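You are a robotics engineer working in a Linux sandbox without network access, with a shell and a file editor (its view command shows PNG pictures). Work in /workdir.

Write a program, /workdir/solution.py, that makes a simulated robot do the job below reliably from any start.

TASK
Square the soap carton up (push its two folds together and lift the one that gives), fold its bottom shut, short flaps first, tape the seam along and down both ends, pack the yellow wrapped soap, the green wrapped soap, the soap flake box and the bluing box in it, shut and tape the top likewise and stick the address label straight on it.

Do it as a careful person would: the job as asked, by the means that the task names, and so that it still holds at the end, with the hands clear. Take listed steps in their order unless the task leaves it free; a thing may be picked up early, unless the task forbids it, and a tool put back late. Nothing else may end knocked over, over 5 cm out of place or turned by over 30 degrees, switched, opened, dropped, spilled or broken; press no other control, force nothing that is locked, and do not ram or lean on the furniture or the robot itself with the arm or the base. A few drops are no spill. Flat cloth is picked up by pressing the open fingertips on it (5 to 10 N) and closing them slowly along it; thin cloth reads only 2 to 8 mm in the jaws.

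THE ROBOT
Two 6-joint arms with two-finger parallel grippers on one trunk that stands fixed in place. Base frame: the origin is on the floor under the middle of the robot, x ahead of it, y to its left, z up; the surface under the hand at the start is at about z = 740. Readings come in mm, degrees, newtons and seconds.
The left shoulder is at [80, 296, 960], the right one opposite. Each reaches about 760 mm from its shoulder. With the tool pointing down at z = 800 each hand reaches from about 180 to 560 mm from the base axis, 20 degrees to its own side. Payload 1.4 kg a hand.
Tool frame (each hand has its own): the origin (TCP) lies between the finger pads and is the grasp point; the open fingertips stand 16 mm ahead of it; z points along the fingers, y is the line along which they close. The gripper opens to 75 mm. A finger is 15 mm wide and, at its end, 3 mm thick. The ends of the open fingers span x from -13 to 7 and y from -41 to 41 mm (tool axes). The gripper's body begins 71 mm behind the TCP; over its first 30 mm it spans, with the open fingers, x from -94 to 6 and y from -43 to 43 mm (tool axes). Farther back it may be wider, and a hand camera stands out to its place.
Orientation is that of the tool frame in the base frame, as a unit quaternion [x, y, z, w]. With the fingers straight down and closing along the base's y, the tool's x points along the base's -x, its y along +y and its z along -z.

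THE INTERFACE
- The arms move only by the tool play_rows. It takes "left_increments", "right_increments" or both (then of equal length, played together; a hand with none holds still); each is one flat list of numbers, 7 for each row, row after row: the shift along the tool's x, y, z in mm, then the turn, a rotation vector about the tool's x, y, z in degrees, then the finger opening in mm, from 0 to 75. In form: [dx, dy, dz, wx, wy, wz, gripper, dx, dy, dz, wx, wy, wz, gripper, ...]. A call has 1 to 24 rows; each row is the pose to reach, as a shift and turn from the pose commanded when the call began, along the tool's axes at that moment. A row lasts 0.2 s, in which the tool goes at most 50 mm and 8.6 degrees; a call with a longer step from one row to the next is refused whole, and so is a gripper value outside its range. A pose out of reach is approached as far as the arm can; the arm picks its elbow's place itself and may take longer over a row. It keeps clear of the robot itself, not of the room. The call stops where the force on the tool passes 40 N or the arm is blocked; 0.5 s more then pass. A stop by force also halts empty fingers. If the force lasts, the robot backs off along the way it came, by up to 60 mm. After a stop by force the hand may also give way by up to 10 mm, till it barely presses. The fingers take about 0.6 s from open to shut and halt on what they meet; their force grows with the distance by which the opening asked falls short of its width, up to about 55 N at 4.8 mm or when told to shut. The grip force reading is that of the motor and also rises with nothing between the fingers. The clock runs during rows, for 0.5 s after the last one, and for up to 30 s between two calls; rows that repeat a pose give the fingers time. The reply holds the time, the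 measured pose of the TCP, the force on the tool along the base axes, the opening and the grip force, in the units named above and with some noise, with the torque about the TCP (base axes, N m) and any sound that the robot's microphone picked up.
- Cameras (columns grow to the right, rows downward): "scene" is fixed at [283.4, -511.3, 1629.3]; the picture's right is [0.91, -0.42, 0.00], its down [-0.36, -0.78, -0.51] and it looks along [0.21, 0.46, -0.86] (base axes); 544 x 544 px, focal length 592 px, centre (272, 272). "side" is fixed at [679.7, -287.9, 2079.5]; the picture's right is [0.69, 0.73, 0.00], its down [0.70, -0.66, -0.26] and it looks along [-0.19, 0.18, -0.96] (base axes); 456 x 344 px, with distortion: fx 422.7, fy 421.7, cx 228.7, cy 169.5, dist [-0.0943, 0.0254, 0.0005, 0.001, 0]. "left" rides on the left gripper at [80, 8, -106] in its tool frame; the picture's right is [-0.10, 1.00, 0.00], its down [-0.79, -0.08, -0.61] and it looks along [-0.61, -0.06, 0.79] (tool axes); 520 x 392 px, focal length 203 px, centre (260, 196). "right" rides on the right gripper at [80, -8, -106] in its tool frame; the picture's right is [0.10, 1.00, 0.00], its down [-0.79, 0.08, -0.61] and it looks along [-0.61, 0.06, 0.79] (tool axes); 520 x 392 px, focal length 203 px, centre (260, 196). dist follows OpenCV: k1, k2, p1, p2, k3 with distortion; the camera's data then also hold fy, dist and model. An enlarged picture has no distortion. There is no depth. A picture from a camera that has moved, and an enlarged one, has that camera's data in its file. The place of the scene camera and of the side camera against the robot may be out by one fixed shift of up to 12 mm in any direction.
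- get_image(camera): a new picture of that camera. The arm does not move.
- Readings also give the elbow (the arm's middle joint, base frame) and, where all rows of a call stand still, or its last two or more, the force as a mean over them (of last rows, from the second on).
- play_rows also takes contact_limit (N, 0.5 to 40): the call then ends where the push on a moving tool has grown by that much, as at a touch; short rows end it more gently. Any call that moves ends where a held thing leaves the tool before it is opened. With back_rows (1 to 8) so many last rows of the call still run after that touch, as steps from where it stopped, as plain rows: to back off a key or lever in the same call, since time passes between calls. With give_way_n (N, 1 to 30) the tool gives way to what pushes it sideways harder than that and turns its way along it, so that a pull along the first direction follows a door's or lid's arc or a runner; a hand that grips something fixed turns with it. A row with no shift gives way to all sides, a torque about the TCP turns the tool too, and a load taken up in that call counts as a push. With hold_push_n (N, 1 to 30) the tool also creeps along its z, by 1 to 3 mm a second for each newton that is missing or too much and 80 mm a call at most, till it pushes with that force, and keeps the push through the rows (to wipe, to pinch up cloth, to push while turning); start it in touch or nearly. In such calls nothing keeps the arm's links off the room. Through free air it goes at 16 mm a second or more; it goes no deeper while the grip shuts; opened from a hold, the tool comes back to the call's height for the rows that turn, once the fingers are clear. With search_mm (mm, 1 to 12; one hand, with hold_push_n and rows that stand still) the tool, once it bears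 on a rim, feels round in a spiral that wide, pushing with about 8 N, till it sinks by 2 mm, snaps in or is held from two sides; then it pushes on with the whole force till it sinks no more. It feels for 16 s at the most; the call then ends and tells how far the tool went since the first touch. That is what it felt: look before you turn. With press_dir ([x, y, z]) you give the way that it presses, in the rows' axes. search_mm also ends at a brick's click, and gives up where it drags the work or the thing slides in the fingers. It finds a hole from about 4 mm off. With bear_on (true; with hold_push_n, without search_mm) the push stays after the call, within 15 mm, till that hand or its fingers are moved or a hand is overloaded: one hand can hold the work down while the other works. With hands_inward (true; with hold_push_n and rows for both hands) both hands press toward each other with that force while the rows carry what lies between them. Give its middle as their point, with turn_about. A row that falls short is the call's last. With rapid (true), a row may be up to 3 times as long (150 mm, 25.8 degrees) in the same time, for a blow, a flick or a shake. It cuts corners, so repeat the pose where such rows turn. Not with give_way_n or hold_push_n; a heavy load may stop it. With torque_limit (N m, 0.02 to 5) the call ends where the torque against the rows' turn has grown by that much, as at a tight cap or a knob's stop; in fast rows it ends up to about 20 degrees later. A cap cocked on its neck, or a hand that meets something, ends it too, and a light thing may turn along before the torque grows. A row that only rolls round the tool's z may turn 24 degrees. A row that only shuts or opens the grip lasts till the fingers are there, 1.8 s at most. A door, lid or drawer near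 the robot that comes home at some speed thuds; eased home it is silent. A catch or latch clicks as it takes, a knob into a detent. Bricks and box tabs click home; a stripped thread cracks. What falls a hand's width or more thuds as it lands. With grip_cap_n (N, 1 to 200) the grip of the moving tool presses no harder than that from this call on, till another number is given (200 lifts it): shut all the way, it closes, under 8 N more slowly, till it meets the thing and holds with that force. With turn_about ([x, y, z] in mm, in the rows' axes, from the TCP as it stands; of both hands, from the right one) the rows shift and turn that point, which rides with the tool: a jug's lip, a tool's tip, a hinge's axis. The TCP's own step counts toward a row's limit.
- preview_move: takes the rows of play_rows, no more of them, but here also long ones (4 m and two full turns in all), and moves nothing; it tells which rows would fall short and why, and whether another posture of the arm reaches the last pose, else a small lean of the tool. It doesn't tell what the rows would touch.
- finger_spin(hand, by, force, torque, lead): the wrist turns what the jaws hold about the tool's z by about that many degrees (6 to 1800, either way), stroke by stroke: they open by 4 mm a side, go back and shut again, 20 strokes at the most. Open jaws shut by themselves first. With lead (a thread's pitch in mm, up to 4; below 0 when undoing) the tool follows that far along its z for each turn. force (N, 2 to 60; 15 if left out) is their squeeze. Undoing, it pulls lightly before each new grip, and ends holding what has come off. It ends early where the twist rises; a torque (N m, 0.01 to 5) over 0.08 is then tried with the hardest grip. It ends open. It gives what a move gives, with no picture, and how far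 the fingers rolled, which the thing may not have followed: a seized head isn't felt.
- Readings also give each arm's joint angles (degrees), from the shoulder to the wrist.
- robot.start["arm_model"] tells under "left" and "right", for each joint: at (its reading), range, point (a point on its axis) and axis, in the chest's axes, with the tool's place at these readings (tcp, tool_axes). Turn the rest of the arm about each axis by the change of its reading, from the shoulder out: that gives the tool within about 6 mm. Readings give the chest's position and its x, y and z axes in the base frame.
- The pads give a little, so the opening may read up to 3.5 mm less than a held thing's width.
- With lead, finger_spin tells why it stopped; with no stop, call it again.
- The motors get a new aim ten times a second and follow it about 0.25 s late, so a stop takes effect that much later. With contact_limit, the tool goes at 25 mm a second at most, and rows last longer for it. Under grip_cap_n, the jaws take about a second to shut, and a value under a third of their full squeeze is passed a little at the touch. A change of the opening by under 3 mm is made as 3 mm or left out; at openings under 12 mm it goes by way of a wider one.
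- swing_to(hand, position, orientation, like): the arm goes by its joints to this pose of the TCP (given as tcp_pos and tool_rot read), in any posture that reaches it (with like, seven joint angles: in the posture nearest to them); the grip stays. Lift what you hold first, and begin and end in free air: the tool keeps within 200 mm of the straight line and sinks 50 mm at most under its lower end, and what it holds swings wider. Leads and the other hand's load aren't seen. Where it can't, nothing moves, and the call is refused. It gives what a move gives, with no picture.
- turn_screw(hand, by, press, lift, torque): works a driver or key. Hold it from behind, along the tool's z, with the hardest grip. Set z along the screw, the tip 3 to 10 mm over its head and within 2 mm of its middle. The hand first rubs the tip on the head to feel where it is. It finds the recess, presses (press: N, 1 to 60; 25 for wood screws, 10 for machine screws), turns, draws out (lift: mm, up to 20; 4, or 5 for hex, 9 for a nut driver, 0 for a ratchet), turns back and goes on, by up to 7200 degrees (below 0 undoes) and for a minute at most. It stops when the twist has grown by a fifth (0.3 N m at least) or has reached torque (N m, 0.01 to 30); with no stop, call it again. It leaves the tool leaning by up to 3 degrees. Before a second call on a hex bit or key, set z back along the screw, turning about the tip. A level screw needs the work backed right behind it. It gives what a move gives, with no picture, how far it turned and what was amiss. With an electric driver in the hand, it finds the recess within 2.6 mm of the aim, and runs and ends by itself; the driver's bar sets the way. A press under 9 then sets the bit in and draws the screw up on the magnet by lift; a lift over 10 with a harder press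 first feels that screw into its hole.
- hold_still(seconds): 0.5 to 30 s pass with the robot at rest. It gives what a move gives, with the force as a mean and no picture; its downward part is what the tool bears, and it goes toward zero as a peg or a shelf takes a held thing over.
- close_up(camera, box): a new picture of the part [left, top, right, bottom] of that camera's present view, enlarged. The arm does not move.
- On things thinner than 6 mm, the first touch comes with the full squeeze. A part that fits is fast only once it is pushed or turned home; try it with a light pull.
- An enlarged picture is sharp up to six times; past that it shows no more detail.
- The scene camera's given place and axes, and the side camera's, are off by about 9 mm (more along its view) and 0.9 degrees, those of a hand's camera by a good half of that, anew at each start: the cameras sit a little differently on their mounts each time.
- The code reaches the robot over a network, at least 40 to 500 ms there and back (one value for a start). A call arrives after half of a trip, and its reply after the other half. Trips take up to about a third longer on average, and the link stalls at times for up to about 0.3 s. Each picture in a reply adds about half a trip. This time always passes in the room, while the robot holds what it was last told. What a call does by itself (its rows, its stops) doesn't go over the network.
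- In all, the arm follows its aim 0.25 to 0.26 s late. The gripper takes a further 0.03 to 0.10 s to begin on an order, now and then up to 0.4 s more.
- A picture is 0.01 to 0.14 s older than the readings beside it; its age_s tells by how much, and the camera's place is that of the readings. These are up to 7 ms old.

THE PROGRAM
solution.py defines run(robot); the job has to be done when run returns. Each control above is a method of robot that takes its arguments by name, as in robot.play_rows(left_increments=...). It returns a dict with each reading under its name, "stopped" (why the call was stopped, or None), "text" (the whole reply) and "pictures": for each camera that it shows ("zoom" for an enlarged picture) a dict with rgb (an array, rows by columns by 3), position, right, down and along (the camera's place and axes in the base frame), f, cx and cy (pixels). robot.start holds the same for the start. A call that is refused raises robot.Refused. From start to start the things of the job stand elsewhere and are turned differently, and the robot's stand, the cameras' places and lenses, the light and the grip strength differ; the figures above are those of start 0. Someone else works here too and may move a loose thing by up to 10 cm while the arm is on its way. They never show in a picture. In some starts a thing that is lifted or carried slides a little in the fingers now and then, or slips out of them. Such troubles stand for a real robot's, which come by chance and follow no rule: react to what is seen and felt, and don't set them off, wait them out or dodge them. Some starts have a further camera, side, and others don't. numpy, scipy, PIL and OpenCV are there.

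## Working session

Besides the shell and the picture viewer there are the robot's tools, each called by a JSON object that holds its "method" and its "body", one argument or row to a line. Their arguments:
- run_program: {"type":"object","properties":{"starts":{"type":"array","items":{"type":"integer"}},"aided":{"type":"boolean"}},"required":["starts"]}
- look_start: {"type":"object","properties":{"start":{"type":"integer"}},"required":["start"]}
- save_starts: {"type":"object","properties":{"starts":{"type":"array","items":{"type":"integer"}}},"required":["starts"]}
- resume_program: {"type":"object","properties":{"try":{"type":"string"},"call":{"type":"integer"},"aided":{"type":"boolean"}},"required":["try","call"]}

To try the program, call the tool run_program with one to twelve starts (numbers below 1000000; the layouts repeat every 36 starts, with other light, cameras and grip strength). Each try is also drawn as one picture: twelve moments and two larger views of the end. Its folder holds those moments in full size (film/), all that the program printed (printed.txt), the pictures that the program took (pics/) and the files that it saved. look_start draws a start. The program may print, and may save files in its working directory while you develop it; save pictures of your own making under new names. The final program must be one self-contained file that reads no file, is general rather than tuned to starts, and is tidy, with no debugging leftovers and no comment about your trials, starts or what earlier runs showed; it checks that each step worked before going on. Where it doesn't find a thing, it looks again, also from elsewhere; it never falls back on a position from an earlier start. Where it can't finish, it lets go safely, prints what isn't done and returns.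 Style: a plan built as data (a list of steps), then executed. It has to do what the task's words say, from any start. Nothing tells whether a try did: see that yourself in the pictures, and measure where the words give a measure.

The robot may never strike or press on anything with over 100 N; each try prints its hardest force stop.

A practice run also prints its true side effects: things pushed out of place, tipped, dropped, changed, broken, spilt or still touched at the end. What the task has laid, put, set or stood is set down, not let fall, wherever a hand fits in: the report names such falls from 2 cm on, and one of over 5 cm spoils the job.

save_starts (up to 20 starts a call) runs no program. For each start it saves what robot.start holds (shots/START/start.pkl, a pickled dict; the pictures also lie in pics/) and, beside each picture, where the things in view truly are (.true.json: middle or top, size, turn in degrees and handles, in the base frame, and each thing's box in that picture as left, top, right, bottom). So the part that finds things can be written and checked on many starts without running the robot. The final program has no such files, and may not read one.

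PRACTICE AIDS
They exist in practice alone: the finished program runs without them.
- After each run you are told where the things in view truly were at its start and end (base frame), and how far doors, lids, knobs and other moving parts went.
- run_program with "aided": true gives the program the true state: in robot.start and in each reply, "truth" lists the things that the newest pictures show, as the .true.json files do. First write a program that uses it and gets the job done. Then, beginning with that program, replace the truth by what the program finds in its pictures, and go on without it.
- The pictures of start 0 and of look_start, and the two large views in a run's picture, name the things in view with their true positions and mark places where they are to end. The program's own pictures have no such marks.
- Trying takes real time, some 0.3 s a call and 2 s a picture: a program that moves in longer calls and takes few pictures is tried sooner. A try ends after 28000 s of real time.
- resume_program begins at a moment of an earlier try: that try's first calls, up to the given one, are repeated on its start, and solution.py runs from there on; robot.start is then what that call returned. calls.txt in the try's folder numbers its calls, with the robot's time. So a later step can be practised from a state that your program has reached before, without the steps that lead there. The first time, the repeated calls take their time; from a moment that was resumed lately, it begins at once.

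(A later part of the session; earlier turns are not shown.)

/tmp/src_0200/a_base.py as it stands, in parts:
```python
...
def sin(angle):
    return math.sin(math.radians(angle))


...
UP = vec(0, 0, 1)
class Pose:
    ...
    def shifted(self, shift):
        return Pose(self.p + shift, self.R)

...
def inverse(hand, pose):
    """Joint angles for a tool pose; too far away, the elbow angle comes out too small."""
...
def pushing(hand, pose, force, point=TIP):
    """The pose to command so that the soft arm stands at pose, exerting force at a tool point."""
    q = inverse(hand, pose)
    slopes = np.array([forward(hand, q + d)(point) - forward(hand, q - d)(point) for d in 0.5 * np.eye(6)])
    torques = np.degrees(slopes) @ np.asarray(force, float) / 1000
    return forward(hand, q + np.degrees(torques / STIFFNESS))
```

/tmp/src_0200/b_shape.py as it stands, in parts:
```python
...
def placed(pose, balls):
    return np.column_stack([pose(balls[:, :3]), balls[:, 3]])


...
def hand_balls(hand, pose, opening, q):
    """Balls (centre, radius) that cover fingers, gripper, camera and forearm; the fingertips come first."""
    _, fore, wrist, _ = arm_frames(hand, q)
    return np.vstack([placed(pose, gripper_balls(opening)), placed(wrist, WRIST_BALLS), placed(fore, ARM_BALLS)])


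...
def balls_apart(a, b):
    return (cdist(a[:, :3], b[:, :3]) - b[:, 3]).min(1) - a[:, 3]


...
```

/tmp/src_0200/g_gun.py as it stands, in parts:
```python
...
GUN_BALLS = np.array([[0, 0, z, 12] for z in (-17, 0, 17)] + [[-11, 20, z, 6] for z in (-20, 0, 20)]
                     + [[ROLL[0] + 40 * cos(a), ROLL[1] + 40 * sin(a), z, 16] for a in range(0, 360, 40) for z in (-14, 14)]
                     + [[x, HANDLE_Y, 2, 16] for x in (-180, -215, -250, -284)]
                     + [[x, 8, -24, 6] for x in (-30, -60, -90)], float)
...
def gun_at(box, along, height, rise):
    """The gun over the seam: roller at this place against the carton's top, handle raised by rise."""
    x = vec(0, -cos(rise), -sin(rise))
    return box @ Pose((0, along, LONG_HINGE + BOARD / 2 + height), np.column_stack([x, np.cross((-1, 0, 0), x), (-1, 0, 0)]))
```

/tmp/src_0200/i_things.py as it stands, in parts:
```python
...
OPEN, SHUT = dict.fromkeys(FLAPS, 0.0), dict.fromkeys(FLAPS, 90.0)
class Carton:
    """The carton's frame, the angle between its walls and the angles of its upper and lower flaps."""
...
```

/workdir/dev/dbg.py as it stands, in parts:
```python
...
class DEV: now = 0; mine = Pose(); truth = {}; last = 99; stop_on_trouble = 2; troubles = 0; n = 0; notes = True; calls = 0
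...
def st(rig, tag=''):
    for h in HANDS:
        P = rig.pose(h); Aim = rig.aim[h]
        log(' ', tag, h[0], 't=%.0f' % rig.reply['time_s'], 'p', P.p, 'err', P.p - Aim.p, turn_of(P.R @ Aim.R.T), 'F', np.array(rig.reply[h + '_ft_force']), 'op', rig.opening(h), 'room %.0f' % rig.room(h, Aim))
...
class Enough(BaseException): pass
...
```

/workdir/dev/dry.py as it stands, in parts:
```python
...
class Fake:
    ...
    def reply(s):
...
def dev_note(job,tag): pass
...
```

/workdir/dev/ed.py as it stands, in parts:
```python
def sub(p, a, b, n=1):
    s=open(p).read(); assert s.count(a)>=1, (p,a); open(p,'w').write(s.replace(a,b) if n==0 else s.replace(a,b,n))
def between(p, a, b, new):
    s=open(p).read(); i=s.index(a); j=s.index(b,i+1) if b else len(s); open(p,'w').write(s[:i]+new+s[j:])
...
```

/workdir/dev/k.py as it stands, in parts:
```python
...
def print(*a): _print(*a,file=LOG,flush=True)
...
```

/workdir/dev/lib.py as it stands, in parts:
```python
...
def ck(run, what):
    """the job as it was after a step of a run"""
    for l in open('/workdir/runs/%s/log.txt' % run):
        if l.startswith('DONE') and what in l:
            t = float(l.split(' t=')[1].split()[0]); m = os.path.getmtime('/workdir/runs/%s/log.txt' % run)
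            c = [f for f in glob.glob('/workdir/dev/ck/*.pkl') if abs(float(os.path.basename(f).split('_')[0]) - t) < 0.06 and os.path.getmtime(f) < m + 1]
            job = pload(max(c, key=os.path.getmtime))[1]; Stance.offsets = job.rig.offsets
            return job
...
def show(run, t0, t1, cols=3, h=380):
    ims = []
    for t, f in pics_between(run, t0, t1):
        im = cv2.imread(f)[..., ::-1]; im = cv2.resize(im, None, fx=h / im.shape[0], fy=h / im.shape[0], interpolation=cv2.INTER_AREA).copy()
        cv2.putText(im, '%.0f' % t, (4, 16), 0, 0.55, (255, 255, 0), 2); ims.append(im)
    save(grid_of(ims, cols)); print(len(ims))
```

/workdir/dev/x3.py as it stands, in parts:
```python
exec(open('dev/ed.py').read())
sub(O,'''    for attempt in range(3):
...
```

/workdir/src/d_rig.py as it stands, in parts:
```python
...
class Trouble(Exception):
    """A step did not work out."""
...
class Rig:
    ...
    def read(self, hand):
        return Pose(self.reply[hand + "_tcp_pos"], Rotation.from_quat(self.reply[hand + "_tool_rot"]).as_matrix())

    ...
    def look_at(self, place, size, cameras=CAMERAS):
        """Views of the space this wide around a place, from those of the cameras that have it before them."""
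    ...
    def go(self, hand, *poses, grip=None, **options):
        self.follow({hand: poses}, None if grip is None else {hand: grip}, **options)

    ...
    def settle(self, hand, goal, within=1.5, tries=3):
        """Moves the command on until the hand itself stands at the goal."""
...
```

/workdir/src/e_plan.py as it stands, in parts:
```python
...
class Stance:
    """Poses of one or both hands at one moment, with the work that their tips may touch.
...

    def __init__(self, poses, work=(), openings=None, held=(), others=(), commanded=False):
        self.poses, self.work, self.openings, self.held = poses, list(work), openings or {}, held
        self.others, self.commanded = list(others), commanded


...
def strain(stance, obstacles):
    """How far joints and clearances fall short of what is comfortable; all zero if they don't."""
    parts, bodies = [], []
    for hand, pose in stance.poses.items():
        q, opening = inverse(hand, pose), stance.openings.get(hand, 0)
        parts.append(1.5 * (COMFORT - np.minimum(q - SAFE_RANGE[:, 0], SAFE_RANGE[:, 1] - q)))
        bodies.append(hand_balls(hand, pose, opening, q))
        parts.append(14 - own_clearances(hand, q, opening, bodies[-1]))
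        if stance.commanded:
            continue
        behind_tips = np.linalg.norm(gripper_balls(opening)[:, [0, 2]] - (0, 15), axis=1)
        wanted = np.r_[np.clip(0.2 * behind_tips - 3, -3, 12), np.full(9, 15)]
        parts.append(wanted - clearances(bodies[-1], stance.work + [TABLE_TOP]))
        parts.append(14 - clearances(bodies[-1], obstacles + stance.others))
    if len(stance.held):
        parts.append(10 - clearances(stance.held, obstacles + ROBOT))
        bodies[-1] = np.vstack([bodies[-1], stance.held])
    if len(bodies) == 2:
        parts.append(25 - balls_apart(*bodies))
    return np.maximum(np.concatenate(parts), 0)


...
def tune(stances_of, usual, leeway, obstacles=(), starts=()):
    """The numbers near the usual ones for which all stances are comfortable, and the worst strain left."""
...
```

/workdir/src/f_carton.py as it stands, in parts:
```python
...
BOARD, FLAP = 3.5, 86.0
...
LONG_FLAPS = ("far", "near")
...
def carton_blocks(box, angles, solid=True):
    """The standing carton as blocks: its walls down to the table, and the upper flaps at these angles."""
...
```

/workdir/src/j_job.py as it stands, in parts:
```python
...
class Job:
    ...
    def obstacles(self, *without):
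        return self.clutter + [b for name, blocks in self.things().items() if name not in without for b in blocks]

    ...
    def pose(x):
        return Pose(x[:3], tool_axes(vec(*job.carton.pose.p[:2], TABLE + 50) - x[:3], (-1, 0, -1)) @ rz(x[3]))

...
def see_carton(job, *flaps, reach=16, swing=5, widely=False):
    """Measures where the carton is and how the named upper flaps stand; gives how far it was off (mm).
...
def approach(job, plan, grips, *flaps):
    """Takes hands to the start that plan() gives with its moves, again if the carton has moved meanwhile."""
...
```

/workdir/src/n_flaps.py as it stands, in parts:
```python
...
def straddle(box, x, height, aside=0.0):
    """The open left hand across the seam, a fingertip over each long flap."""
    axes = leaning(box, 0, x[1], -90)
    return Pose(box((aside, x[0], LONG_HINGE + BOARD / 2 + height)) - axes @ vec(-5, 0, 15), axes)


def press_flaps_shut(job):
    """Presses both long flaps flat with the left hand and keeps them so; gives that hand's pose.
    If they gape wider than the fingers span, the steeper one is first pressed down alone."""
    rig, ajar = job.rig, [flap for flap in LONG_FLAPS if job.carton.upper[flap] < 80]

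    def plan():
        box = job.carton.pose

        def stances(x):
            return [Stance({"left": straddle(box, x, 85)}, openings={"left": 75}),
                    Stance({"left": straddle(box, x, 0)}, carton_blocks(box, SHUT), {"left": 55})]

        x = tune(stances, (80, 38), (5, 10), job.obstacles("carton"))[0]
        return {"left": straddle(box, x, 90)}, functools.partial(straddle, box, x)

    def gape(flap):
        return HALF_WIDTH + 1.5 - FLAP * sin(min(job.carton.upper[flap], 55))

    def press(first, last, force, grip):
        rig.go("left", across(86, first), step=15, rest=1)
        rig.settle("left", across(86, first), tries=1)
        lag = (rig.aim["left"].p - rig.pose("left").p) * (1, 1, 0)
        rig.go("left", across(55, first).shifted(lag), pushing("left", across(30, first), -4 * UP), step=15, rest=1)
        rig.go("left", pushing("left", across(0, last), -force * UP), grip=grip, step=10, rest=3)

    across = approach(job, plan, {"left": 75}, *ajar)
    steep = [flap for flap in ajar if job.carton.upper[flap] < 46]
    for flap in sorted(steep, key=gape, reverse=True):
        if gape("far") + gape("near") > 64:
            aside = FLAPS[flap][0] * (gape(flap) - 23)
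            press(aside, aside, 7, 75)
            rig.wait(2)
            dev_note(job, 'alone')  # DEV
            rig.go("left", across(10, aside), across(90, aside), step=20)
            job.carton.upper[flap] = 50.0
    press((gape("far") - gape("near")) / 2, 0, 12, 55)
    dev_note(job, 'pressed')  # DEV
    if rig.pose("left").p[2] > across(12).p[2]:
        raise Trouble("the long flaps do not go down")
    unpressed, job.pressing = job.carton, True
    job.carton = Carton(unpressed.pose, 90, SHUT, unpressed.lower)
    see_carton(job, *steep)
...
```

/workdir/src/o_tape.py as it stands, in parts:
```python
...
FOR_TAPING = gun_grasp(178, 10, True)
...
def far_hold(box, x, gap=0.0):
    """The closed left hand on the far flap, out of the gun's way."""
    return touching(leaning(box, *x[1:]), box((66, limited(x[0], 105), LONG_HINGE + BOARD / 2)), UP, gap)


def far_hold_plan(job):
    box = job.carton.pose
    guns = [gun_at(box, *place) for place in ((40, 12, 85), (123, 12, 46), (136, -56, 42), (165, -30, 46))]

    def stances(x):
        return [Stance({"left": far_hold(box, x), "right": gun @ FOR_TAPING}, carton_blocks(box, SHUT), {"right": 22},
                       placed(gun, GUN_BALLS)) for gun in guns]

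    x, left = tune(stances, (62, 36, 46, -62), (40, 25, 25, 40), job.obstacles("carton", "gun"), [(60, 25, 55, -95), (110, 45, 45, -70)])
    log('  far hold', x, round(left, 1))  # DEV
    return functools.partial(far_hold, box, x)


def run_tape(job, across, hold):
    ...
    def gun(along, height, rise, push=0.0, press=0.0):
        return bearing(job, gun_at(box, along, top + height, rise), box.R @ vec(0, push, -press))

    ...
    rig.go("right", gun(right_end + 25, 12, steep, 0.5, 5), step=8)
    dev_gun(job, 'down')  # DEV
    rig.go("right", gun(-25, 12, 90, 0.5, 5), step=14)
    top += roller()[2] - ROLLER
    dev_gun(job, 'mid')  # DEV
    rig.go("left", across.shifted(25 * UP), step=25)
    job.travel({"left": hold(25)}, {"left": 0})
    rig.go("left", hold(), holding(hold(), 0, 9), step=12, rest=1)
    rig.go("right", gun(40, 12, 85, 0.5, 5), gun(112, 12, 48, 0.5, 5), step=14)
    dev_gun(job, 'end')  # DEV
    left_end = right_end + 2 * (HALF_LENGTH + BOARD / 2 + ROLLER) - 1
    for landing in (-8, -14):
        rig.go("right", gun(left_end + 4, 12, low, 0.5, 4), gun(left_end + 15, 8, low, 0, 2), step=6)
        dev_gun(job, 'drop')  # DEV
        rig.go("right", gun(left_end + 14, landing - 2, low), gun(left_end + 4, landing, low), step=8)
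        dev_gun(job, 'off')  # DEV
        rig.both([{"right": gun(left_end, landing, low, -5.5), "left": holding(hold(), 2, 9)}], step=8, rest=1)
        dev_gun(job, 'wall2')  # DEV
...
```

```bash
cd /workdir; export OMP_NUM_THREADS=1 OPENBLAS_NUM_THREADS=1; cat > /tmp/t7.py <<'EOF'
exec(open('/workdir/dev/lib.py').read())
def log(*a): pass
PL=((-25,12,90),(40,12,85),(58,12,76),(76,12,66),(94,12,57),(112,12,48),(137,12,42),(153,8,42),(152,-10,42),(136,-56,42),(160,-50,55))
for run,step in (('075_start140',"fold the bottom's near"),('075_start141',"fold the bottom's near"),('075_start131',"fold the bottom's near")):
    job=ck(run,step); box=job.carton.pose
    for x in ((62,36,46,-62),(60,40,40,-60)):
        L=far_hold(box,x); q=inverse('left',L); lb=hand_balls('left',L,0,q); out=[]
        for p in PL:
            g=gun_at(box,*p); R=g@FOR_TAPING; qq=inverse('right',R); hb=hand_balls('right',R,22,qq); rb=np.vstack([hb,placed(g,GUN_BALLS)])
            d=np.linalg.norm(lb[:,None,:3]-rb[None,:,:3],axis=2)-lb[:,None,3]-rb[None,:,3]
            i,j=np.unravel_index(d.argmin(),d.shape); out.append('%3.0f(%d,%d)'%(d.min(),i-len(lb),j-len(hb)))
        print(run,x,*out)
    print([ (p[0],np.round(inverse('right',gun_at(box,*p)@FOR_TAPING)).astype(int).tolist()) for p in PL[:7]])
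EOF
python3 /tmp/t7.py; cat src/b_shape.py | sed -n 1,68p; grep -h "gun end" runs/07[2-5]_*/log.txt | awk '{print}' | cut -c1-70 | grep s | head
```

```text
075_start140 (62, 36, 46, -62)  78(-79,0)  38(-81,0)  35(-81,0)  39(-81,0)  47(-81,0)  57(-70,0)  35(-1,27)  23(-1,27)  25(-1,27)  40(-17,18)  40(-17,20)
075_start140 (60, 40, 40, -60)  77(-79,0)  37(-81,0)  35(-81,0)  39(-81,0)  48(-81,0)  59(-70,0)  36(-1,27)  28(-1,27)  23(-1,27)  33(-1,27)  49(-1,27)
[(-25, [-1, -19, 123, -3, 56, -7]), (40, [18, -28, 129, -1, 75, -8]), (58, [33, -30, 130, -1, 91, -14]), (76, [49, -28, 132, -4, 109, -21]), (94, [62, -23, 132, -9, 123, -28]), (112, [72, -15, 132, -16, 134, -35]), (137, [79, -7, 129, -21, 141, -40])]
075_start141 (62, 36, 46, -62)  78(-79,0)  38(-81,0)  35(-81,0)  39(-81,0)  47(-81,0)  57(-70,0)  34(-1,27)  22(-1,27)  22(-1,27)  40(-17,18)  40(-17,20)
075_start141 (60, 40, 40, -60)  77(-79,0)  37(-81,0)  35(-81,0)  39(-81,0)  48(-81,0)  59(-70,0)  43(-1,27)  34(-1,27)  26(-1,27)  27(-1,27)  50(-17,18)
[(-25, [-2, -18, 122, -3, 56, -7]), (40, [17, -27, 128, -1, 74, -8]), (58, [31, -29, 130, -1, 90, -14]), (76, [47, -27, 131, -4, 108, -21]), (94, [60, -23, 132, -9, 122, -28]), (112, [70, -15, 132, -16, 133, -36]), (137, [77, -7, 129, -21, 140, -40])]
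075_start131 (62, 36, 46, -62)  78(-79,0)  38(-81,0)  35(-81,0)  39(-81,0)  47(-81,0)  57(-70,0)  42(-1,27)  31(-1,27)  33(-1,27)  40(-17,18)  40(-17,20)
075_start131 (60, 40, 40, -60)  77(-79,0)  37(-81,0)  35(-81,0)  39(-81,0)  48(-81,0)  59(-70,0)  42(-1,27)  33(-1,27)  29(-1,27)  41(-1,27)  50(-17,18)
[(-25, [-2, -18, 123, -2, 54, -7]), (40, [16, -28, 129, 0, 72, -8]), (58, [31, -31, 131, 0, 89, -14]), (76, [48, -30, 132, -3, 107, -22]), (94, [61, -25, 133, -8, 121, -28]), (112, [71, -18, 133, -16, 133, -36]), (137, [79, -10, 131, -21, 141, -40])]

# ---------------------------------------------------------------- shapes and clearance

class Block:
    """A block: the pose of its middle and its size along that pose's axes."""

    def __init__(self, pose, size):
        self.pose, self.size = pose, np.array(size, float)

    def corners(self):
        return self.pose(self.size / 2 * np.array([(x, y, z) for x in (-1, 1) for y in (-1, 1) for z in (-1, 1)]))

    def moved(self, pose):
        return Block(pose @ self.pose, self.size)

    def dots(self):
        """Balls without a radius, all over the block."""
        xs, ys, zs = (np.linspace(-s / 2, s / 2, 2 + int(s / 30)) for s in self.size)
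        return placed(self.pose, np.array([(x, y, z, 0) for x in xs for y in ys for z in zs]))


def span(frame, xs, ys, zs):
    """The block between these bounds along the axes of a frame."""
    return Block(frame @ Pose(np.mean([xs, ys, zs], axis=1)), np.ptp([xs, ys, zs], axis=1))


FINGER_SECTIONS = ((12.5, 3, -9), (5, 4, -16), (-4, 6, -25), (-14, 8, -34), (-25, 13, -45), (-38, 19, -60), (-54, 26, -94))
FINGER_BALLS = np.array([[x, thick - r, z, r] for z, thick, back in FINGER_SECTIONS for r in [max(3.5, thick / 2)]
                         for x in np.linspace(8 - r, back + r, 2 + int((8 - back) / (2 * r + 12)))])
BODY_BALLS = np.array([[x, y, -75, 14] for x in (-80, -55, -30, -5) for y in (-30, 0, 30)]
                      + [[-44, 0, z, 31] for z in (-105, -135, -170)]
                      + [[-80, 0, -100, 15], [88, 0, -121, 19]] + [[x, 0, -122, 6] for x in range(0, 70, 11)], float)
WRIST_BALLS = np.array([[0, 0, 0, 38], [0, 0, 40, 34], [-50, 0, 74, 34], [0, 0, 74, 34]], float)
ARM_BALLS = np.array([[-60, 0, z, 36] for z in (60, 110, 160, 205)] + [[0, 0, 0, 48]], float)
UPPER_BALLS = np.array([[0, 0, z, 46] for z in range(0, 264, 44)], float)
NOTHING = np.zeros((0, 4))


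def placed(pose, balls):
    return np.column_stack([pose(balls[:, :3]), balls[:, 3]])


@functools.lru_cache(maxsize=None)
def gripper_balls(opening):
    finger = FINGER_BALLS + (0, opening / 2, 0, 0)
    return np.vstack([np.stack([finger, finger * (1, -1, 1, 1)], 1).reshape(-1, 4), BODY_BALLS])


def hand_balls(hand, pose, opening, q):
    """Balls (centre, radius) that cover fingers, gripper, camera and forearm; the fingertips come first."""
    _, fore, wrist, _ = arm_frames(hand, q)
    return np.vstack([placed(pose, gripper_balls(opening)), placed(wrist, WRIST_BALLS), placed(fore, ARM_BALLS)])


def clearances(balls, blocks):
    """For each ball, its distance from the nearest of the blocks."""
    places, axes, sizes = (np.array(v) for v in zip(*[(b.pose.p, b.pose.R, b.size) for b in blocks]))
    excess = np.abs((balls[:, :3] - places[:, None]) @ axes) - sizes[:, None] / 2
    return (np.sqrt((np.maximum(excess, 0) ** 2).sum(2)) + np.minimum(excess.max(2), 0)).min(0) - balls[:, 3]


def balls_apart(a, b):
    return (cdist(a[:, :3], b[:, :3]) - b[:, 3]).min(1) - a[:, 3]


ROBOT = [Block(Pose((45, 0, 825)), (250, 880, 66)), Block(Pose((-30, 0, 1200)), (70, 70, 700)),
         Block(Pose((65, 300, 930)), (100, 100, 150)), Block(Pose((65, -300, 930)), (100, 100, 150))]
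TABLE_TOP = Block(Pose((600, 0, TABLE - 50)), (800, 2000, 100))
  gun end t=1094 [  1.3 110.5  14.8] op 22.0 s 
  gun end t=1226 [  3.2 111.3  15.3] op 22.0 s 
  gun end t=1345 [  4.5 112.3  12.7] op 22.0 s 
  gun end t=1464 [  3.5 111.7  13.7] op 22.0 s 
  gun end t=977 [  5.5 112.4  11.6] op 22.0 s 
  gun end t=1157 [  1.9 109.5  11.5] op 21.9 s 
  gun end t=1342 [  1.5 109.9  11.8] op 21.9 s 
  gun end t=1502 [  0.5 107.1  12.9] op 21.9 s 
  gun end t=439 [  1.1 107.4  12.4] op 21.8 rrrrrsr 
  gun end t=475 [  1.6 107.7  12. ] op 21.8 rrrrsr 
```

```bash
cd /workdir; grep DONE runs/075_start141/log.txt | head -12; grep DONE runs/075_start140/log.txt | sed -n 9,11p; grep -n "SAFE_RANGE\s*=" -A2 src/a_base.py; cat > dev/x1.py <<'EOF'
DEV.stop_on_trouble = 1
_dg = dev_gun
def dev_gun(job, tag):
    _dg(job, tag)
    if tag in ('mid', 'end'):
        log(job.rig.reply['text']); st(job.rig, tag)
    if tag == 'end':
        job.rig.look_at(job.carton.pose((0, 60, 52)), 300); raise Enough()
EOF
./mk dev/x1.py
```

```text
DONE 0 find the things call 20 t=50.7 real 171 cpu 30
DONE 1 make room call 85 t=168.8 real 322 cpu 52
DONE 2 draw the flat carton near call 96 t=186.2 real 350 cpu 55
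DONE 3 bring the goods within reach call 97 t=188.7 real 358 cpu 57
DONE 4 square the carton up call 118 t=236.6 real 429 cpu 65
DONE 5 turn it bottom up call 139 t=280.3 real 512 cpu 76
DONE 6 fold the bottom's short flaps call 157 t=318.0 real 581 cpu 85
DONE 7 set the carton in its place call 158 t=319.1 real 582 cpu 85
DONE 8 fold the bottom's far long flap call 182 t=350.7 real 626 cpu 89
DONE 9 fold the bottom's near long flap call 205 t=380.2 real 663 cpu 93
DONE 10 tape the bottom call 363 t=628.1 real 991 cpu 122
DONE 11 turn it upright call 385 t=667.6 real 1037 cpu 127
DONE 8 fold the bottom's far long flap call 151 t=307.4 real 504 cpu 77
DONE 9 fold the bottom's near long flap call 173 t=339.3 real 550 cpu 81
DONE 10 tape the bottom call 335 t=602.8 real 856 cpu 104
112:SAFE_RANGE = np.array([[-100, 120], [-60, 110], [32, 168], [-86, 86], [5, 175], [-116, 116.0]])
113-UPPER_ARM, FOREARM, WRIST = vec(0, 0, 264), vec(-60, 0, 245), vec(0, 0, 73.9)
114-WRIST_TO_TCP = vec(44, 0, 166.4)
02:51:55
```

{"method": "resume_program", "body": {
  "try": "075_start141",
  "call": 205,
  "aided": true
}}

```text
start 141: the program ran to its end; ended at 468 s after 53 calls; force stops 0; side effects: soap carton back bottom is still touched; parcel gun is still touched; picture: runs/076_start141/film.png
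truly, at the start (base frame, mm): wrapped soap middle [307.0, -15.0, 759.0], turned 121.0 degrees; soap carton inside top [267.0, -214.0, 828.0], turned -90.0 degrees; wrapped soap middle [267.0, 155.0, 759.0], turned 37.0 degrees; soap flake box middle [461.0, -26.0, 759.0], turned -72.0 degrees; bluing box middle [395.0, 95.0, 756.0], turned -57.0 degrees; address label middle [504.0, 123.0, 815.0], turned -73.0 degrees; soap carton left wall middle [311.0, -179.0, 749.0], turned to 2.0 degrees (shut 90.0, open 0.0); soap carton left top flap middle [401.0, -180.0, 749.0], turned to 0.0 degrees (shut 90.0, open 0.0); soap carton front top flap middle [405.0, -215.0, 742.0], turned to 0.0 degrees (shut 90.0, open 0.0); soap carton left bottom flap middle [221.0, -179.0, 749.0], turned to 0.0 degrees (shut 90.0, open 0.0); soap carton front bottom flap middle [217.0, -214.0, 742.0], turned to 0.0 degrees (shut 90.0, open 0.0); soap carton back wall middle [310.0, -384.0, 752.0], turned to 178.0 degrees (shut 90.0, open 0.0); soap carton back top flap middle [404.0, -385.0, 752.0], turned to 0.0 degrees (shut 90.0, open 0.0); soap carton back bottom flap middle [216.0, -384.0, 752.0], turned to 0.0 degrees (shut 90.0, open 0.0); soap carton right wall middle [310.0, -420.0, 745.0], turned to 2.0 degrees (shut 90.0, open 0.0); soap carton right top flap middle [400.0, -420.0, 745.0], turned to -0.0 degrees (shut 90.0, open 0.0)
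truly, at the end (base frame, mm): soap carton middle [349.0, -224.0, 876.0], turned -57.0 degrees; wrapped soap middle [356.0, 214.0, 759.0], turned 140.0 degrees; soap carton inside top [421.0, -176.0, 921.0], turned -57.0 degrees; wrapped soap middle [267.0, 155.0, 759.0], turned 37.0 degrees; soap flake box middle [298.0, 66.0, 759.0], turned -140.0 degrees; bluing box middle [451.0, 243.0, 756.0], turned -60.0 degrees; address label middle [504.0, 123.0, 815.0], turned -73.0 degrees; red tape gun middle [325.0, -31.0, 1077.0], turned -49.0 degrees; soap carton back bottom flap middle [458.0, -153.0, 926.0], turned to 90.9 degrees (shut 90.0, open 0.0); soap carton left bottom flap middle [377.0, -110.0, 913.0], turned to 104.0 degrees (shut 90.0, open 0.0); soap carton back wall middle [494.0, -129.0, 876.0], turned to 90.5 degrees (shut 90.0, open 0.0); soap carton left wall middle [354.0, -75.0, 876.0], turned to 89.5 degrees (shut 90.0, open 0.0); soap carton front bottom flap middle [385.0, -200.0, 926.0], turned to 91.0 degrees (shut 90.0, open 0.0); soap carton right bottom flap middle [466.0, -243.0, 914.0], turned to 102.7 degrees (shut 90.0, open 0.0); soap carton back top flap middle [494.0, -129.0, 783.0], turned to 0.6 degrees (shut 90.0, open 0.0); soap carton left top flap middle [354.0, -75.0, 786.0], turned to -0.0 degrees (shut 90.0, open 0.0)
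truly, parts that move: soap carton left wall turns from 90 (shut) to 0 (open) degrees: 2 at the start, 2 to 134.4 on the way, 89.5 at the end; soap carton left top flap turns from 90 (shut) to 0 (open) degrees: 0 at the start, 0 to 0 on the way, -0 at the end; soap carton front top flap turns from 90 (shut) to 0 (open) degrees: 0 at the start, 0 to 1 on the way, 0.9 at the end; soap carton left bottom flap turns from 90 (shut) to 0 (open) degrees: 0 at the start, 0 to 172 on the way, 104 at the end; soap carton front bottom flap turns from 90 (shut) to 0 (open) degrees: 0 at the start, -0.6 to 91 on the way, 91 at the end; soap carton back wall turns from 90 (shut) to 0 (open) degrees: 178 at the start, 45.6 to 178 on the way, 90.5 at the end; soap carton back top flap turns from 90 (shut) to 0 (open) degrees: 0 at the start, 0 to 0.9 on the way, 0.6 at the end; soap carton back bottom flap turns from 90 (shut) to 0 (open) degrees: 0 at the start, -1.6 to 90.9 on the way, 90.9 at the end
dev: stopped
```

```bash
cd /workdir; cut -c1-220 runs/076_start141/log.txt | grep -v "^left_\|^right_\|^chest" | tail -32; ls runs/076_start141/pics | tail -4
```

```text
RESTORED fold the bottom's near long flap /workdir/dev/ck/380.20_294_252.pkl
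--- 10 tape the bottom
  shift gun [232.  10.   0.   0.   0.   0.   0.] 0.0 [56. 24.]
  v0383_thing m=0.82 sr [ 484.  -578.2  769. ] moved 1 0.0 red tape gun err [0.9 1.7 0. ] -0.3 tilt 0
  v0397_thing m=0.79 sr [ 478.2 -574.9  769. ] moved 3 0.4 red tape gun err [-0.2  1.3  0. ] 0.3 tilt 0
  v0404_carton m=0.34 slr [ 423.  -178.   876.5] 32.9 moved 2 0.6  {'far': 43, 'near': 39} err [ 1.7 -1.3  0.5] -0.6 TRUE [ 421.3 -176.7  876. ] yaw 33.5 top [   0    0 -100] walls 89.6 {'bb': 42, 'fb': 42, 'lb': 103, 'r
   LAG l 91 F 15.9 press
  pressed l t=414 p [ 372.  -101.7  942.8] err [ 31.7 -41.2  65.7] [-12.6  -9.8   0.1] F [ 0.3 -1.  15.9] op 54.1 room 43
  pressed r t=414 p [ 373.1 -669.2  834.3] err [-1.5 -0.8 -4.1] [ 0.4  0.2 -0.1] F [ 0.4  0.6 -2.3] op 51.8 room 18
    pressed TRUE [ 420.2 -176.7  876. ] yaw 33.5 top [   0    0 -100] walls 89.5 {'bb': 91, 'fb': 91, 'lb': 103, 'rb': 103}
  v0413_carton m=0.22 slr [ 419.5 -174.2  876.5] 34.0 moved 5 1.1  {'far': 90, 'near': 90} err [-0.7  2.4  0.5] 0.5 TRUE [ 420.2 -176.7  876. ] yaw 33.5 top [   0    0 -100] walls 89.5 {'bb': 91, 'fb': 91, 'lb': 103, 'rb
  far hold [ 62.  36.  46. -62.] 0.0
  v0423_thing m=0.93 sr [ 476.7 -575.7  769. ] moved 2 0.4 red tape gun err [-1.8  0.8  0. ] -0.0 tilt 0
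  gun ready t=443 [  -1.8 -166.   -49.1] op 21.8  gun err [ 1.  -2.3  1.2] TRUE [ 420.3 -176.7  876. ] yaw 33.5
   LAG l 70 F 13.1 run_tape
  gun wall t=446 [   1.  -136.7  -53.8] op 21.8  
  gun over t=450 [ -7.5 -89.2  12.2] op 21.8 rr 
   LAG l 93 F 15.8 run_tape
  gun down t=454 [  -0.1 -105.3    9.9] op 21.9 rr 
  gun mid t=456 [  0.8 -21.4  10.5] op 21.8 rrrr gun err [-0.1 -3.3 -0.8] TRUE [ 420.2 -176.7  876. ] yaw 33.5
time_s: 455.5
right joints allow a turn about the tool's z of: [120.0, -110.0]
heard: rip, rip
  mid l t=456 p [ 371.4 -101.8  942.6] err [ 31.  -41.3  65.4] [-12.7  -9.5   0. ] F [ 0.4 -1.5 15.3] op 54.4 room 43
  mid r t=456 p [ 451.9 -216.6 1116.2] err [ 2.  -1.3  7.9] [ 0.6 -1.5 -0.6] F [ 3.7 -1.6  3.9] op 21.8 room 43
   LAG l 66 F 10.9 run_tape
  gun end t=468 [  1.5 109.8  13.2] op 21.8 rrrrrsr 
time_s: 467.5
right joints allow a turn about the tool's z of: [150.0, -80.0]
heard: rip, snap, rip
  end l t=468 p [448.  -78.3 937.4] err [  6.  -16.   53.5] [-8.4 -3.6 -1.9] F [-2.6 -0.2 10. ] op 0.0 room 36
  end r t=468 p [ 307.3   -0.1 1093.2] err [ 3.  -2.9  5.8] [-1.9 -1.6 -0.9] F [ 0.2 -4.2 -0.2] op 21.8 room 35
295_zoom.json
295_zoom.png
296_left.json
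296_left.png
```

```bash
cd /workdir; export OMP_NUM_THREADS=1; python3 - <<'EOF'
exec(open('/workdir/dev/lib.py').read())
show('076_start141',467,470,3,520)
EOF
```

```text
  File "<stdin>", line 2, in <module>
  File "<string>", line 73, in show
  File "<string>", line 9, in grid_of
ValueError: max() iterable argument is empty
```

View /workdir/dev/t.png

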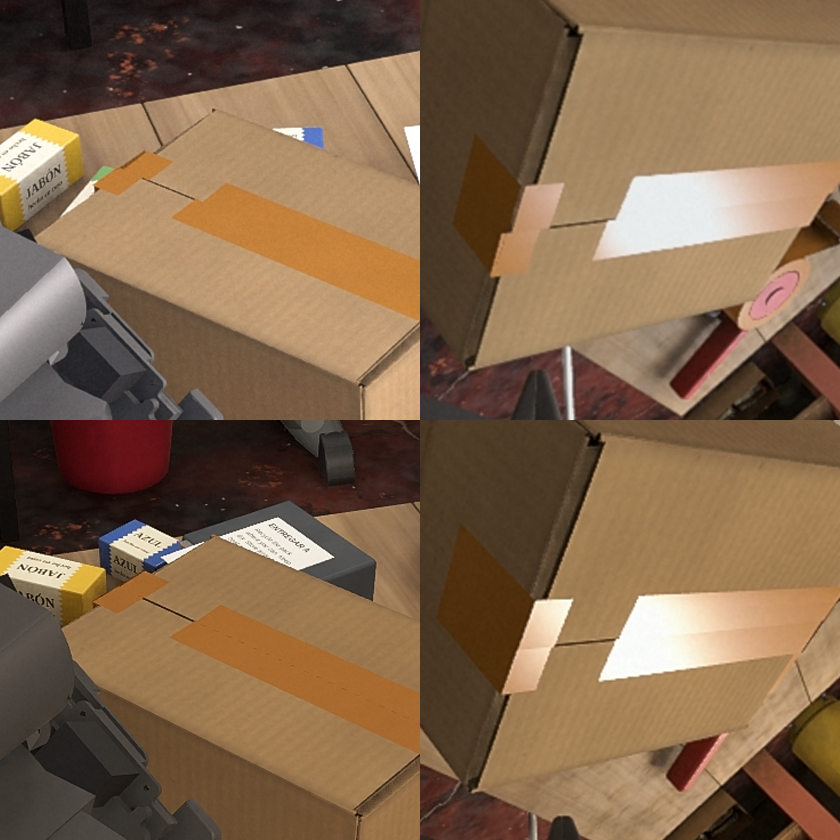

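```bash
cd /workdir; python3 - <<'EOF'
exec(open('dev/ed.py').read())
sub(O,'''    rig.go("right", gun(40, 12, 85, 0.5, 5), gun(112, 12, 48, 0.5, 5), step=14)
''','''    rig.go("right", gun(40, 12, 85, 0.5, 6), gun(70, 12, 70, 0.5, 8), gun(98, 12, 55, 0.5, 8), gun(112, 12, 48, 0.5, 6), step=10)
''')
sub(O,'''((40, 12, 85), (123, 12, 46), (136, -56, 42), (165, -30, 46))]''','''((40, 12, 85), (123, 12, 46), (153, 2, 42), (136, -56, 42), (165, -30, 46))]''')
sub(O,'''                       placed(gun, GUN_BALLS)) for gun in guns]''','''                       placed(gun, GUN_BALLS), apart=31) for gun in guns]''')
sub(O,'(62, 36, 46, -62), (40, 25, 25, 40)','(60, 40, 42, -60), (40, 25, 25, 40)')
sub(E,'others=(), commanded=False):','others=(), commanded=False, apart=25):')
sub(E,'self.others, self.commanded = list(others), commanded','self.others, self.commanded, self.apart = list(others), commanded, apart')
sub(E,'parts.append(25 - balls_apart(*bodies))','parts.append(stance.apart - balls_apart(*bodies))')
between(N,'def press_flaps_shut',None,'''def press_flaps_shut(job):
    """Presses both long flaps flat with the left hand and keeps them so; gives that hand's pose."""
    rig, ajar = job.rig, [flap for flap in LONG_FLAPS if job.carton.upper[flap] < 80]

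    def plan():
        box = job.carton.pose

        def stances(x):
            return [Stance({"left": straddle(box, x, 85)}, openings={"left": 75}),
                    Stance({"left": straddle(box, x, 0)}, carton_blocks(box, SHUT), {"left": 55})]

        x = tune(stances, (80, 38), (5, 10), job.obstacles("carton"))[0]
        return {"left": straddle(box, x, 90)}, functools.partial(straddle, box, x)

    across = approach(job, plan, {"left": 75}, *ajar)
    far, near = (FLAP * sin(min(job.carton.upper[flap], 55)) for flap in LONG_FLAPS)
    aside = (near - far) / 2 - np.clip((near - far) / 2, -2.5, 2.5)
    rig.go("left", across(86, aside), step=15, rest=1)
    rig.settle("left", across(86, aside), tries=1)
    lag = (rig.aim["left"].p - rig.pose("left").p) * (1, 1, 0)
    rig.go("left", across(55, aside).shifted(lag), pushing("left", across(30, aside), -4 * UP), step=15, rest=1)
    rig.go("left", pushing("left", across(0), -12 * UP), grip=55, step=10, rest=3)
    dev_note(job, 'pressed')  # DEV
    if rig.pose("left").p[2] > across(12).p[2]:
        raise Trouble("the long flaps do not go down")
    unpressed, job.pressing = job.carton, True
    job.carton = Carton(unpressed.pose, 90, SHUT, unpressed.lower)
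    see_carton(job, *ajar)
    if job.carton.upper != SHUT:
        job.carton = unpressed
        raise Trouble("a long flap has escaped the fingers")
    job.mishaps = [unpressed] * bool(ajar)
    return across(0)
''')
EOF
cat src/h_see.py | sed -n 60,166p; git -C /workdir log --oneline 2>/dev/null | head -2; diff /tmp/src_0200/n_flaps.py src/n_flaps.py | tail -50
```

```text
        if count:
            run = unit(b - a)
            self.add([(*p, *run, -1, 1) for p in a + (b - a) * (np.arange(count)[:, None] + 0.5) / count])

    def add_circle(self, centre, radius):
        self.add([(*(centre + radius * vec(cos(a), sin(a), 0)), -sin(a), cos(a), 0, -1, 1)
                  for a in np.arange(0, 360, math.degrees(self.spacing / radius))])

    def add_spots(self, colour, weight, xs, ys, zs):
        self.add([(x, y, z, 1, 0, 0, list(COLOURS).index(colour), weight) for x in xs for y in ys for z in zs])


class Clues:
    """Edges by direction, and colours, in the part of a view that shows the space around a place."""

    def __init__(self, view, place, radius, screens):
        self.view, self.screens, self.maps = view, list(screens), {}
        self.scale = view.f / max(math.dist(place, view.pose.p), 100)
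        pixels = view.project(Block(Pose(place), [2 * radius] * 3).corners())
        size = np.array(view.rgb.shape[1::-1])
        self.low = np.clip(pixels.min(0), 0, size - 8).astype(int)
        high = np.clip(pixels.max(0) if pixels.min() > -9999 else size, self.low + 8, size).astype(int)
        part = np.s_[self.low[1]:high[1], self.low[0]:high[0]]
        self.rgb, self.free = view.rgb[part], view.free[part].astype(np.float32)
        smooth = cv2.GaussianBlur(np.log(self.rgb.astype(np.float32) + 15), (0, 0), max(0.6, 0.9 * self.scale))
        channels = smooth @ np.float32([[0.33, 1.5, -0.7], [0.34, -1.5, -0.7], [0.33, 0, 1.4]]) * max(1, 1.4 * self.scale)
        gx, gy = (cv2.Sobel(channels, cv2.CV_32F, *d, scale=1 / 8) for d in ((1, 0), (0, 1)))
        xx, xy, yy = (gx * gx).sum(2), (gx * gy).sum(2), (gy * gy).sum(2)
        across = [np.sqrt(np.abs(xx * sin(a) ** 2 - 2 * xy * sin(a) * cos(a) + yy * cos(a) ** 2))
                  for a in np.arange(DIRECTIONS) * 180 / DIRECTIONS]
        excess = [np.maximum(g - 2 * across[k - DIRECTIONS // 2], 0) for k, g in enumerate(across)]
        self.edges = [np.sqrt(np.minimum(e / 0.12, 2)) * e / (e + 0.008) * self.free for e in excess]

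    def blurred(self, image, mm):
        sigma = max(mm * self.scale, 0.5)
        return cv2.GaussianBlur(image, (0, 0), sigma) if sigma < 3 else cv2.stackBlur(image, (int(2.4 * sigma) * 2 + 1,) * 2)

    def map(self, channel, blur):
        if (channel, blur) not in self.maps:
            if channel < DIRECTIONS:
                edges = self.edges[channel]
                image = (self.blurred(edges, blur) - self.blurred(edges, 4 * blur + 4)) * (1 + blur / 2)
            else:
                image = self.blurred(coloured(self.rgb, self.view.cast, list(COLOURS)[channel - DIRECTIONS]), blur)
            self.maps[channel, blur] = image * self.free
        return self.maps[channel, blur]

    def scores(self, model, pose, shifts, blur):
        """The summed clues under the visible marks for each shift of the pose, and how much was in view."""
        marks = model.marks[~hidden(pose.inv()(self.view.pose.p), model.marks[:, :3], model.blocks)]
        points = pose(marks[:, :3])
        if self.screens:
            shown = ~hidden(self.view.pose.p, points, self.screens)
            marks, points = marks[shown], points[shown]
        if not len(marks):
            return np.zeros(len(shifts)), 0.0
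        run = self.view.project(points + marks[:, 3:6] @ pose.R.T) - self.view.project(points)
        direction = np.round(np.arctan2(run[:, 1], run[:, 0]) / np.pi * DIRECTIONS) % DIRECTIONS
        channels = np.where(marks[:, 6] < 0, direction, DIRECTIONS + marks[:, 6]).astype(int)
        weights = marks[:, 7] * np.where(marks[:, 6] < 0, np.minimum(1, np.linalg.norm(run, axis=1) / self.scale), 1)
        weights *= min(1.0, self.scale) ** 0.5
        pixels = (self.view.project(points[:, None] + shifts) - self.low).astype(np.float32).clip(-1e4, 1e4)
        total = np.zeros(len(shifts))
        for channel in set(channels):
            part = pixels[channels == channel]
            total += weights[channels == channel] @ cv2.remap(self.map(channel, blur), part, None, cv2.INTER_LINEAR)
        return total, np.maximum(weights, 0) @ self.view.sees(points[None])[0]


class Sight:
    """Several views of the space around a place, in which to fit a model."""

    def __init__(self, views, place, radius, screens=()):
        around = place + level_grid(*[np.linspace(-0.6, 0.6, 7) * radius] * 2, 0)
        worth = [v.sees(around).mean() * (v.f / math.dist(place, v.pose.p)) ** 0.5 for v in views]
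        self.clues = [Clues(views[i], place, radius, screens) for i in np.argsort(worth)[-5:] if worth[i] > 0]

    def scores(self, model, pose, shifts, blur):
        return sum((c.scores(model, pose, shifts, blur)[0] for c in self.clues), np.zeros(len(shifts)))

    def match(self, model, pose, blur=1.2):
        """How well the model fits at this pose: from about 0 by chance to about 1."""
        parts = [c.scores(model, pose, np.zeros((1, 3)), blur) for c in self.clues]
        return sum(p[0][0] for p in parts) / (sum(p[1] for p in parts) + 0.12 * len(model.marks))

    def best_near(self, model, pose, reach, swing, step, count=1):
        """The best distinct poses on a grid of level shifts and turns about the upright."""
        radius = np.linalg.norm((model.marks[:, :3] @ pose.R.T)[:, :2], axis=1).mean()
        offsets = step * np.arange(-int(reach / step), int(reach / step) + 1.0)
        shifts = level_grid(offsets, offsets, 0).reshape(-1, 3)
        yaws = np.linspace(-swing, swing, 2 * math.ceil(math.radians(swing) * radius / step) + 1)
        scores = np.array([self.scores(model, Pose(pose.p, rz(a) @ pose.R), shifts, max(1.2, 0.7 * step)) for a in yaws])
        found = []
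        for _ in range(count):
            i, j = np.unravel_index(scores.argmax(), scores.shape)
            found.append(Pose(pose.p + shifts[j], rz(yaws[i]) @ pose.R))
            scores[np.ix_(np.abs(yaws - yaws[i]) < math.degrees(2.5 * step / radius),
                          np.linalg.norm(shifts - shifts[j], axis=1) < 2.5 * step)] = -np.inf
        return found

    def fit(self, model, guess, reach, swing):
        """The pose within reach (mm) and swing (degrees) of a guess at which the model fits best."""
        radius = np.linalg.norm((model.marks[:, :3] @ guess.R.T)[:, :2], axis=1).mean()
        poses = self.best_near(model, guess, reach, swing, 8, 3) if reach > 8 else [guess]
        poses = [self.best_near(model, p, 9, math.degrees(6 / radius), 3)[0] for p in poses]
        pose = max(poses, key=lambda p: self.scores(model, p, np.zeros((1, 3)), 2.1)[0])
        return self.best_near(model, pose, 3, math.degrees(2.4 / radius), 0.75)[0]
---
>     rig.set_grip("left", 25, rest=2)
157c158
< def straddle(box, x, height):
---
> def straddle(box, x, height, aside=0.0):
160c161
<     return Pose(box((0, x[0], LONG_HINGE + BOARD / 2 + height)) - axes @ vec(-5, 0, 15), axes)
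---
>     return Pose(box((aside, x[0], LONG_HINGE + BOARD / 2 + height)) - axes @ vec(-5, 0, 15), axes)
165c166
<     rig = job.rig
---
>     rig, ajar = job.rig, [flap for flap in LONG_FLAPS if job.carton.upper[flap] < 80]
175c176
<         return {"left": straddle(box, x, 90)}, x
---
>         return {"left": straddle(box, x, 90)}, functools.partial(straddle, box, x)
177,182c178,187
<     x = approach(job, plan, {"left": 75})
<     box = job.carton.pose
<     rig.go("left", straddle(box, x, 55), pushing("left", straddle(box, x, 30), -4 * UP), step=15, rest=1)
<     rig.go("left", pushing("left", straddle(box, x, 0), -12 * UP), grip=55, step=10, rest=3)
<     st(rig, 'pressed')  # DEV
<     if box.inv()(rig.pose("left")((-5, 0, 15)))[2] > LONG_HINGE + 14:
---
>     across = approach(job, plan, {"left": 75}, *ajar)
>     far, near = (FLAP * sin(min(job.carton.upper[flap], 55)) for flap in LONG_FLAPS)
>     aside = (near - far) / 2 - np.clip((near - far) / 2, -2.5, 2.5)
>     rig.go("left", across(86, aside), step=15, rest=1)
>     rig.settle("left", across(86, aside), tries=1)
>     lag = (rig.aim["left"].p - rig.pose("left").p) * (1, 1, 0)
>     rig.go("left", across(55, aside).shifted(lag), pushing("left", across(30, aside), -4 * UP), step=15, rest=1)
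>     rig.go("left", pushing("left", across(0), -12 * UP), grip=55, step=10, rest=3)
>     dev_note(job, 'pressed')  # DEV
>     if rig.pose("left").p[2] > across(12).p[2]:
184,187c189,196
<     ajar, job.carton.upper, job.pressing = job.carton.upper, dict(SHUT), True
<     see_carton(job)
<     job.mishaps = [Carton(job.carton.pose, 90, ajar, job.carton.lower)] * (ajar != SHUT)
<     return straddle(box, x, 0)
---
>     unpressed, job.pressing = job.carton, True
>     job.carton = Carton(unpressed.pose, 90, SHUT, unpressed.lower)
>     see_carton(job, *ajar)
>     if job.carton.upper != SHUT:
>         job.carton = unpressed
>         raise Trouble("a long flap has escaped the fingers")
>     job.mishaps = [unpressed] * bool(ajar)
>     return across(0)
```

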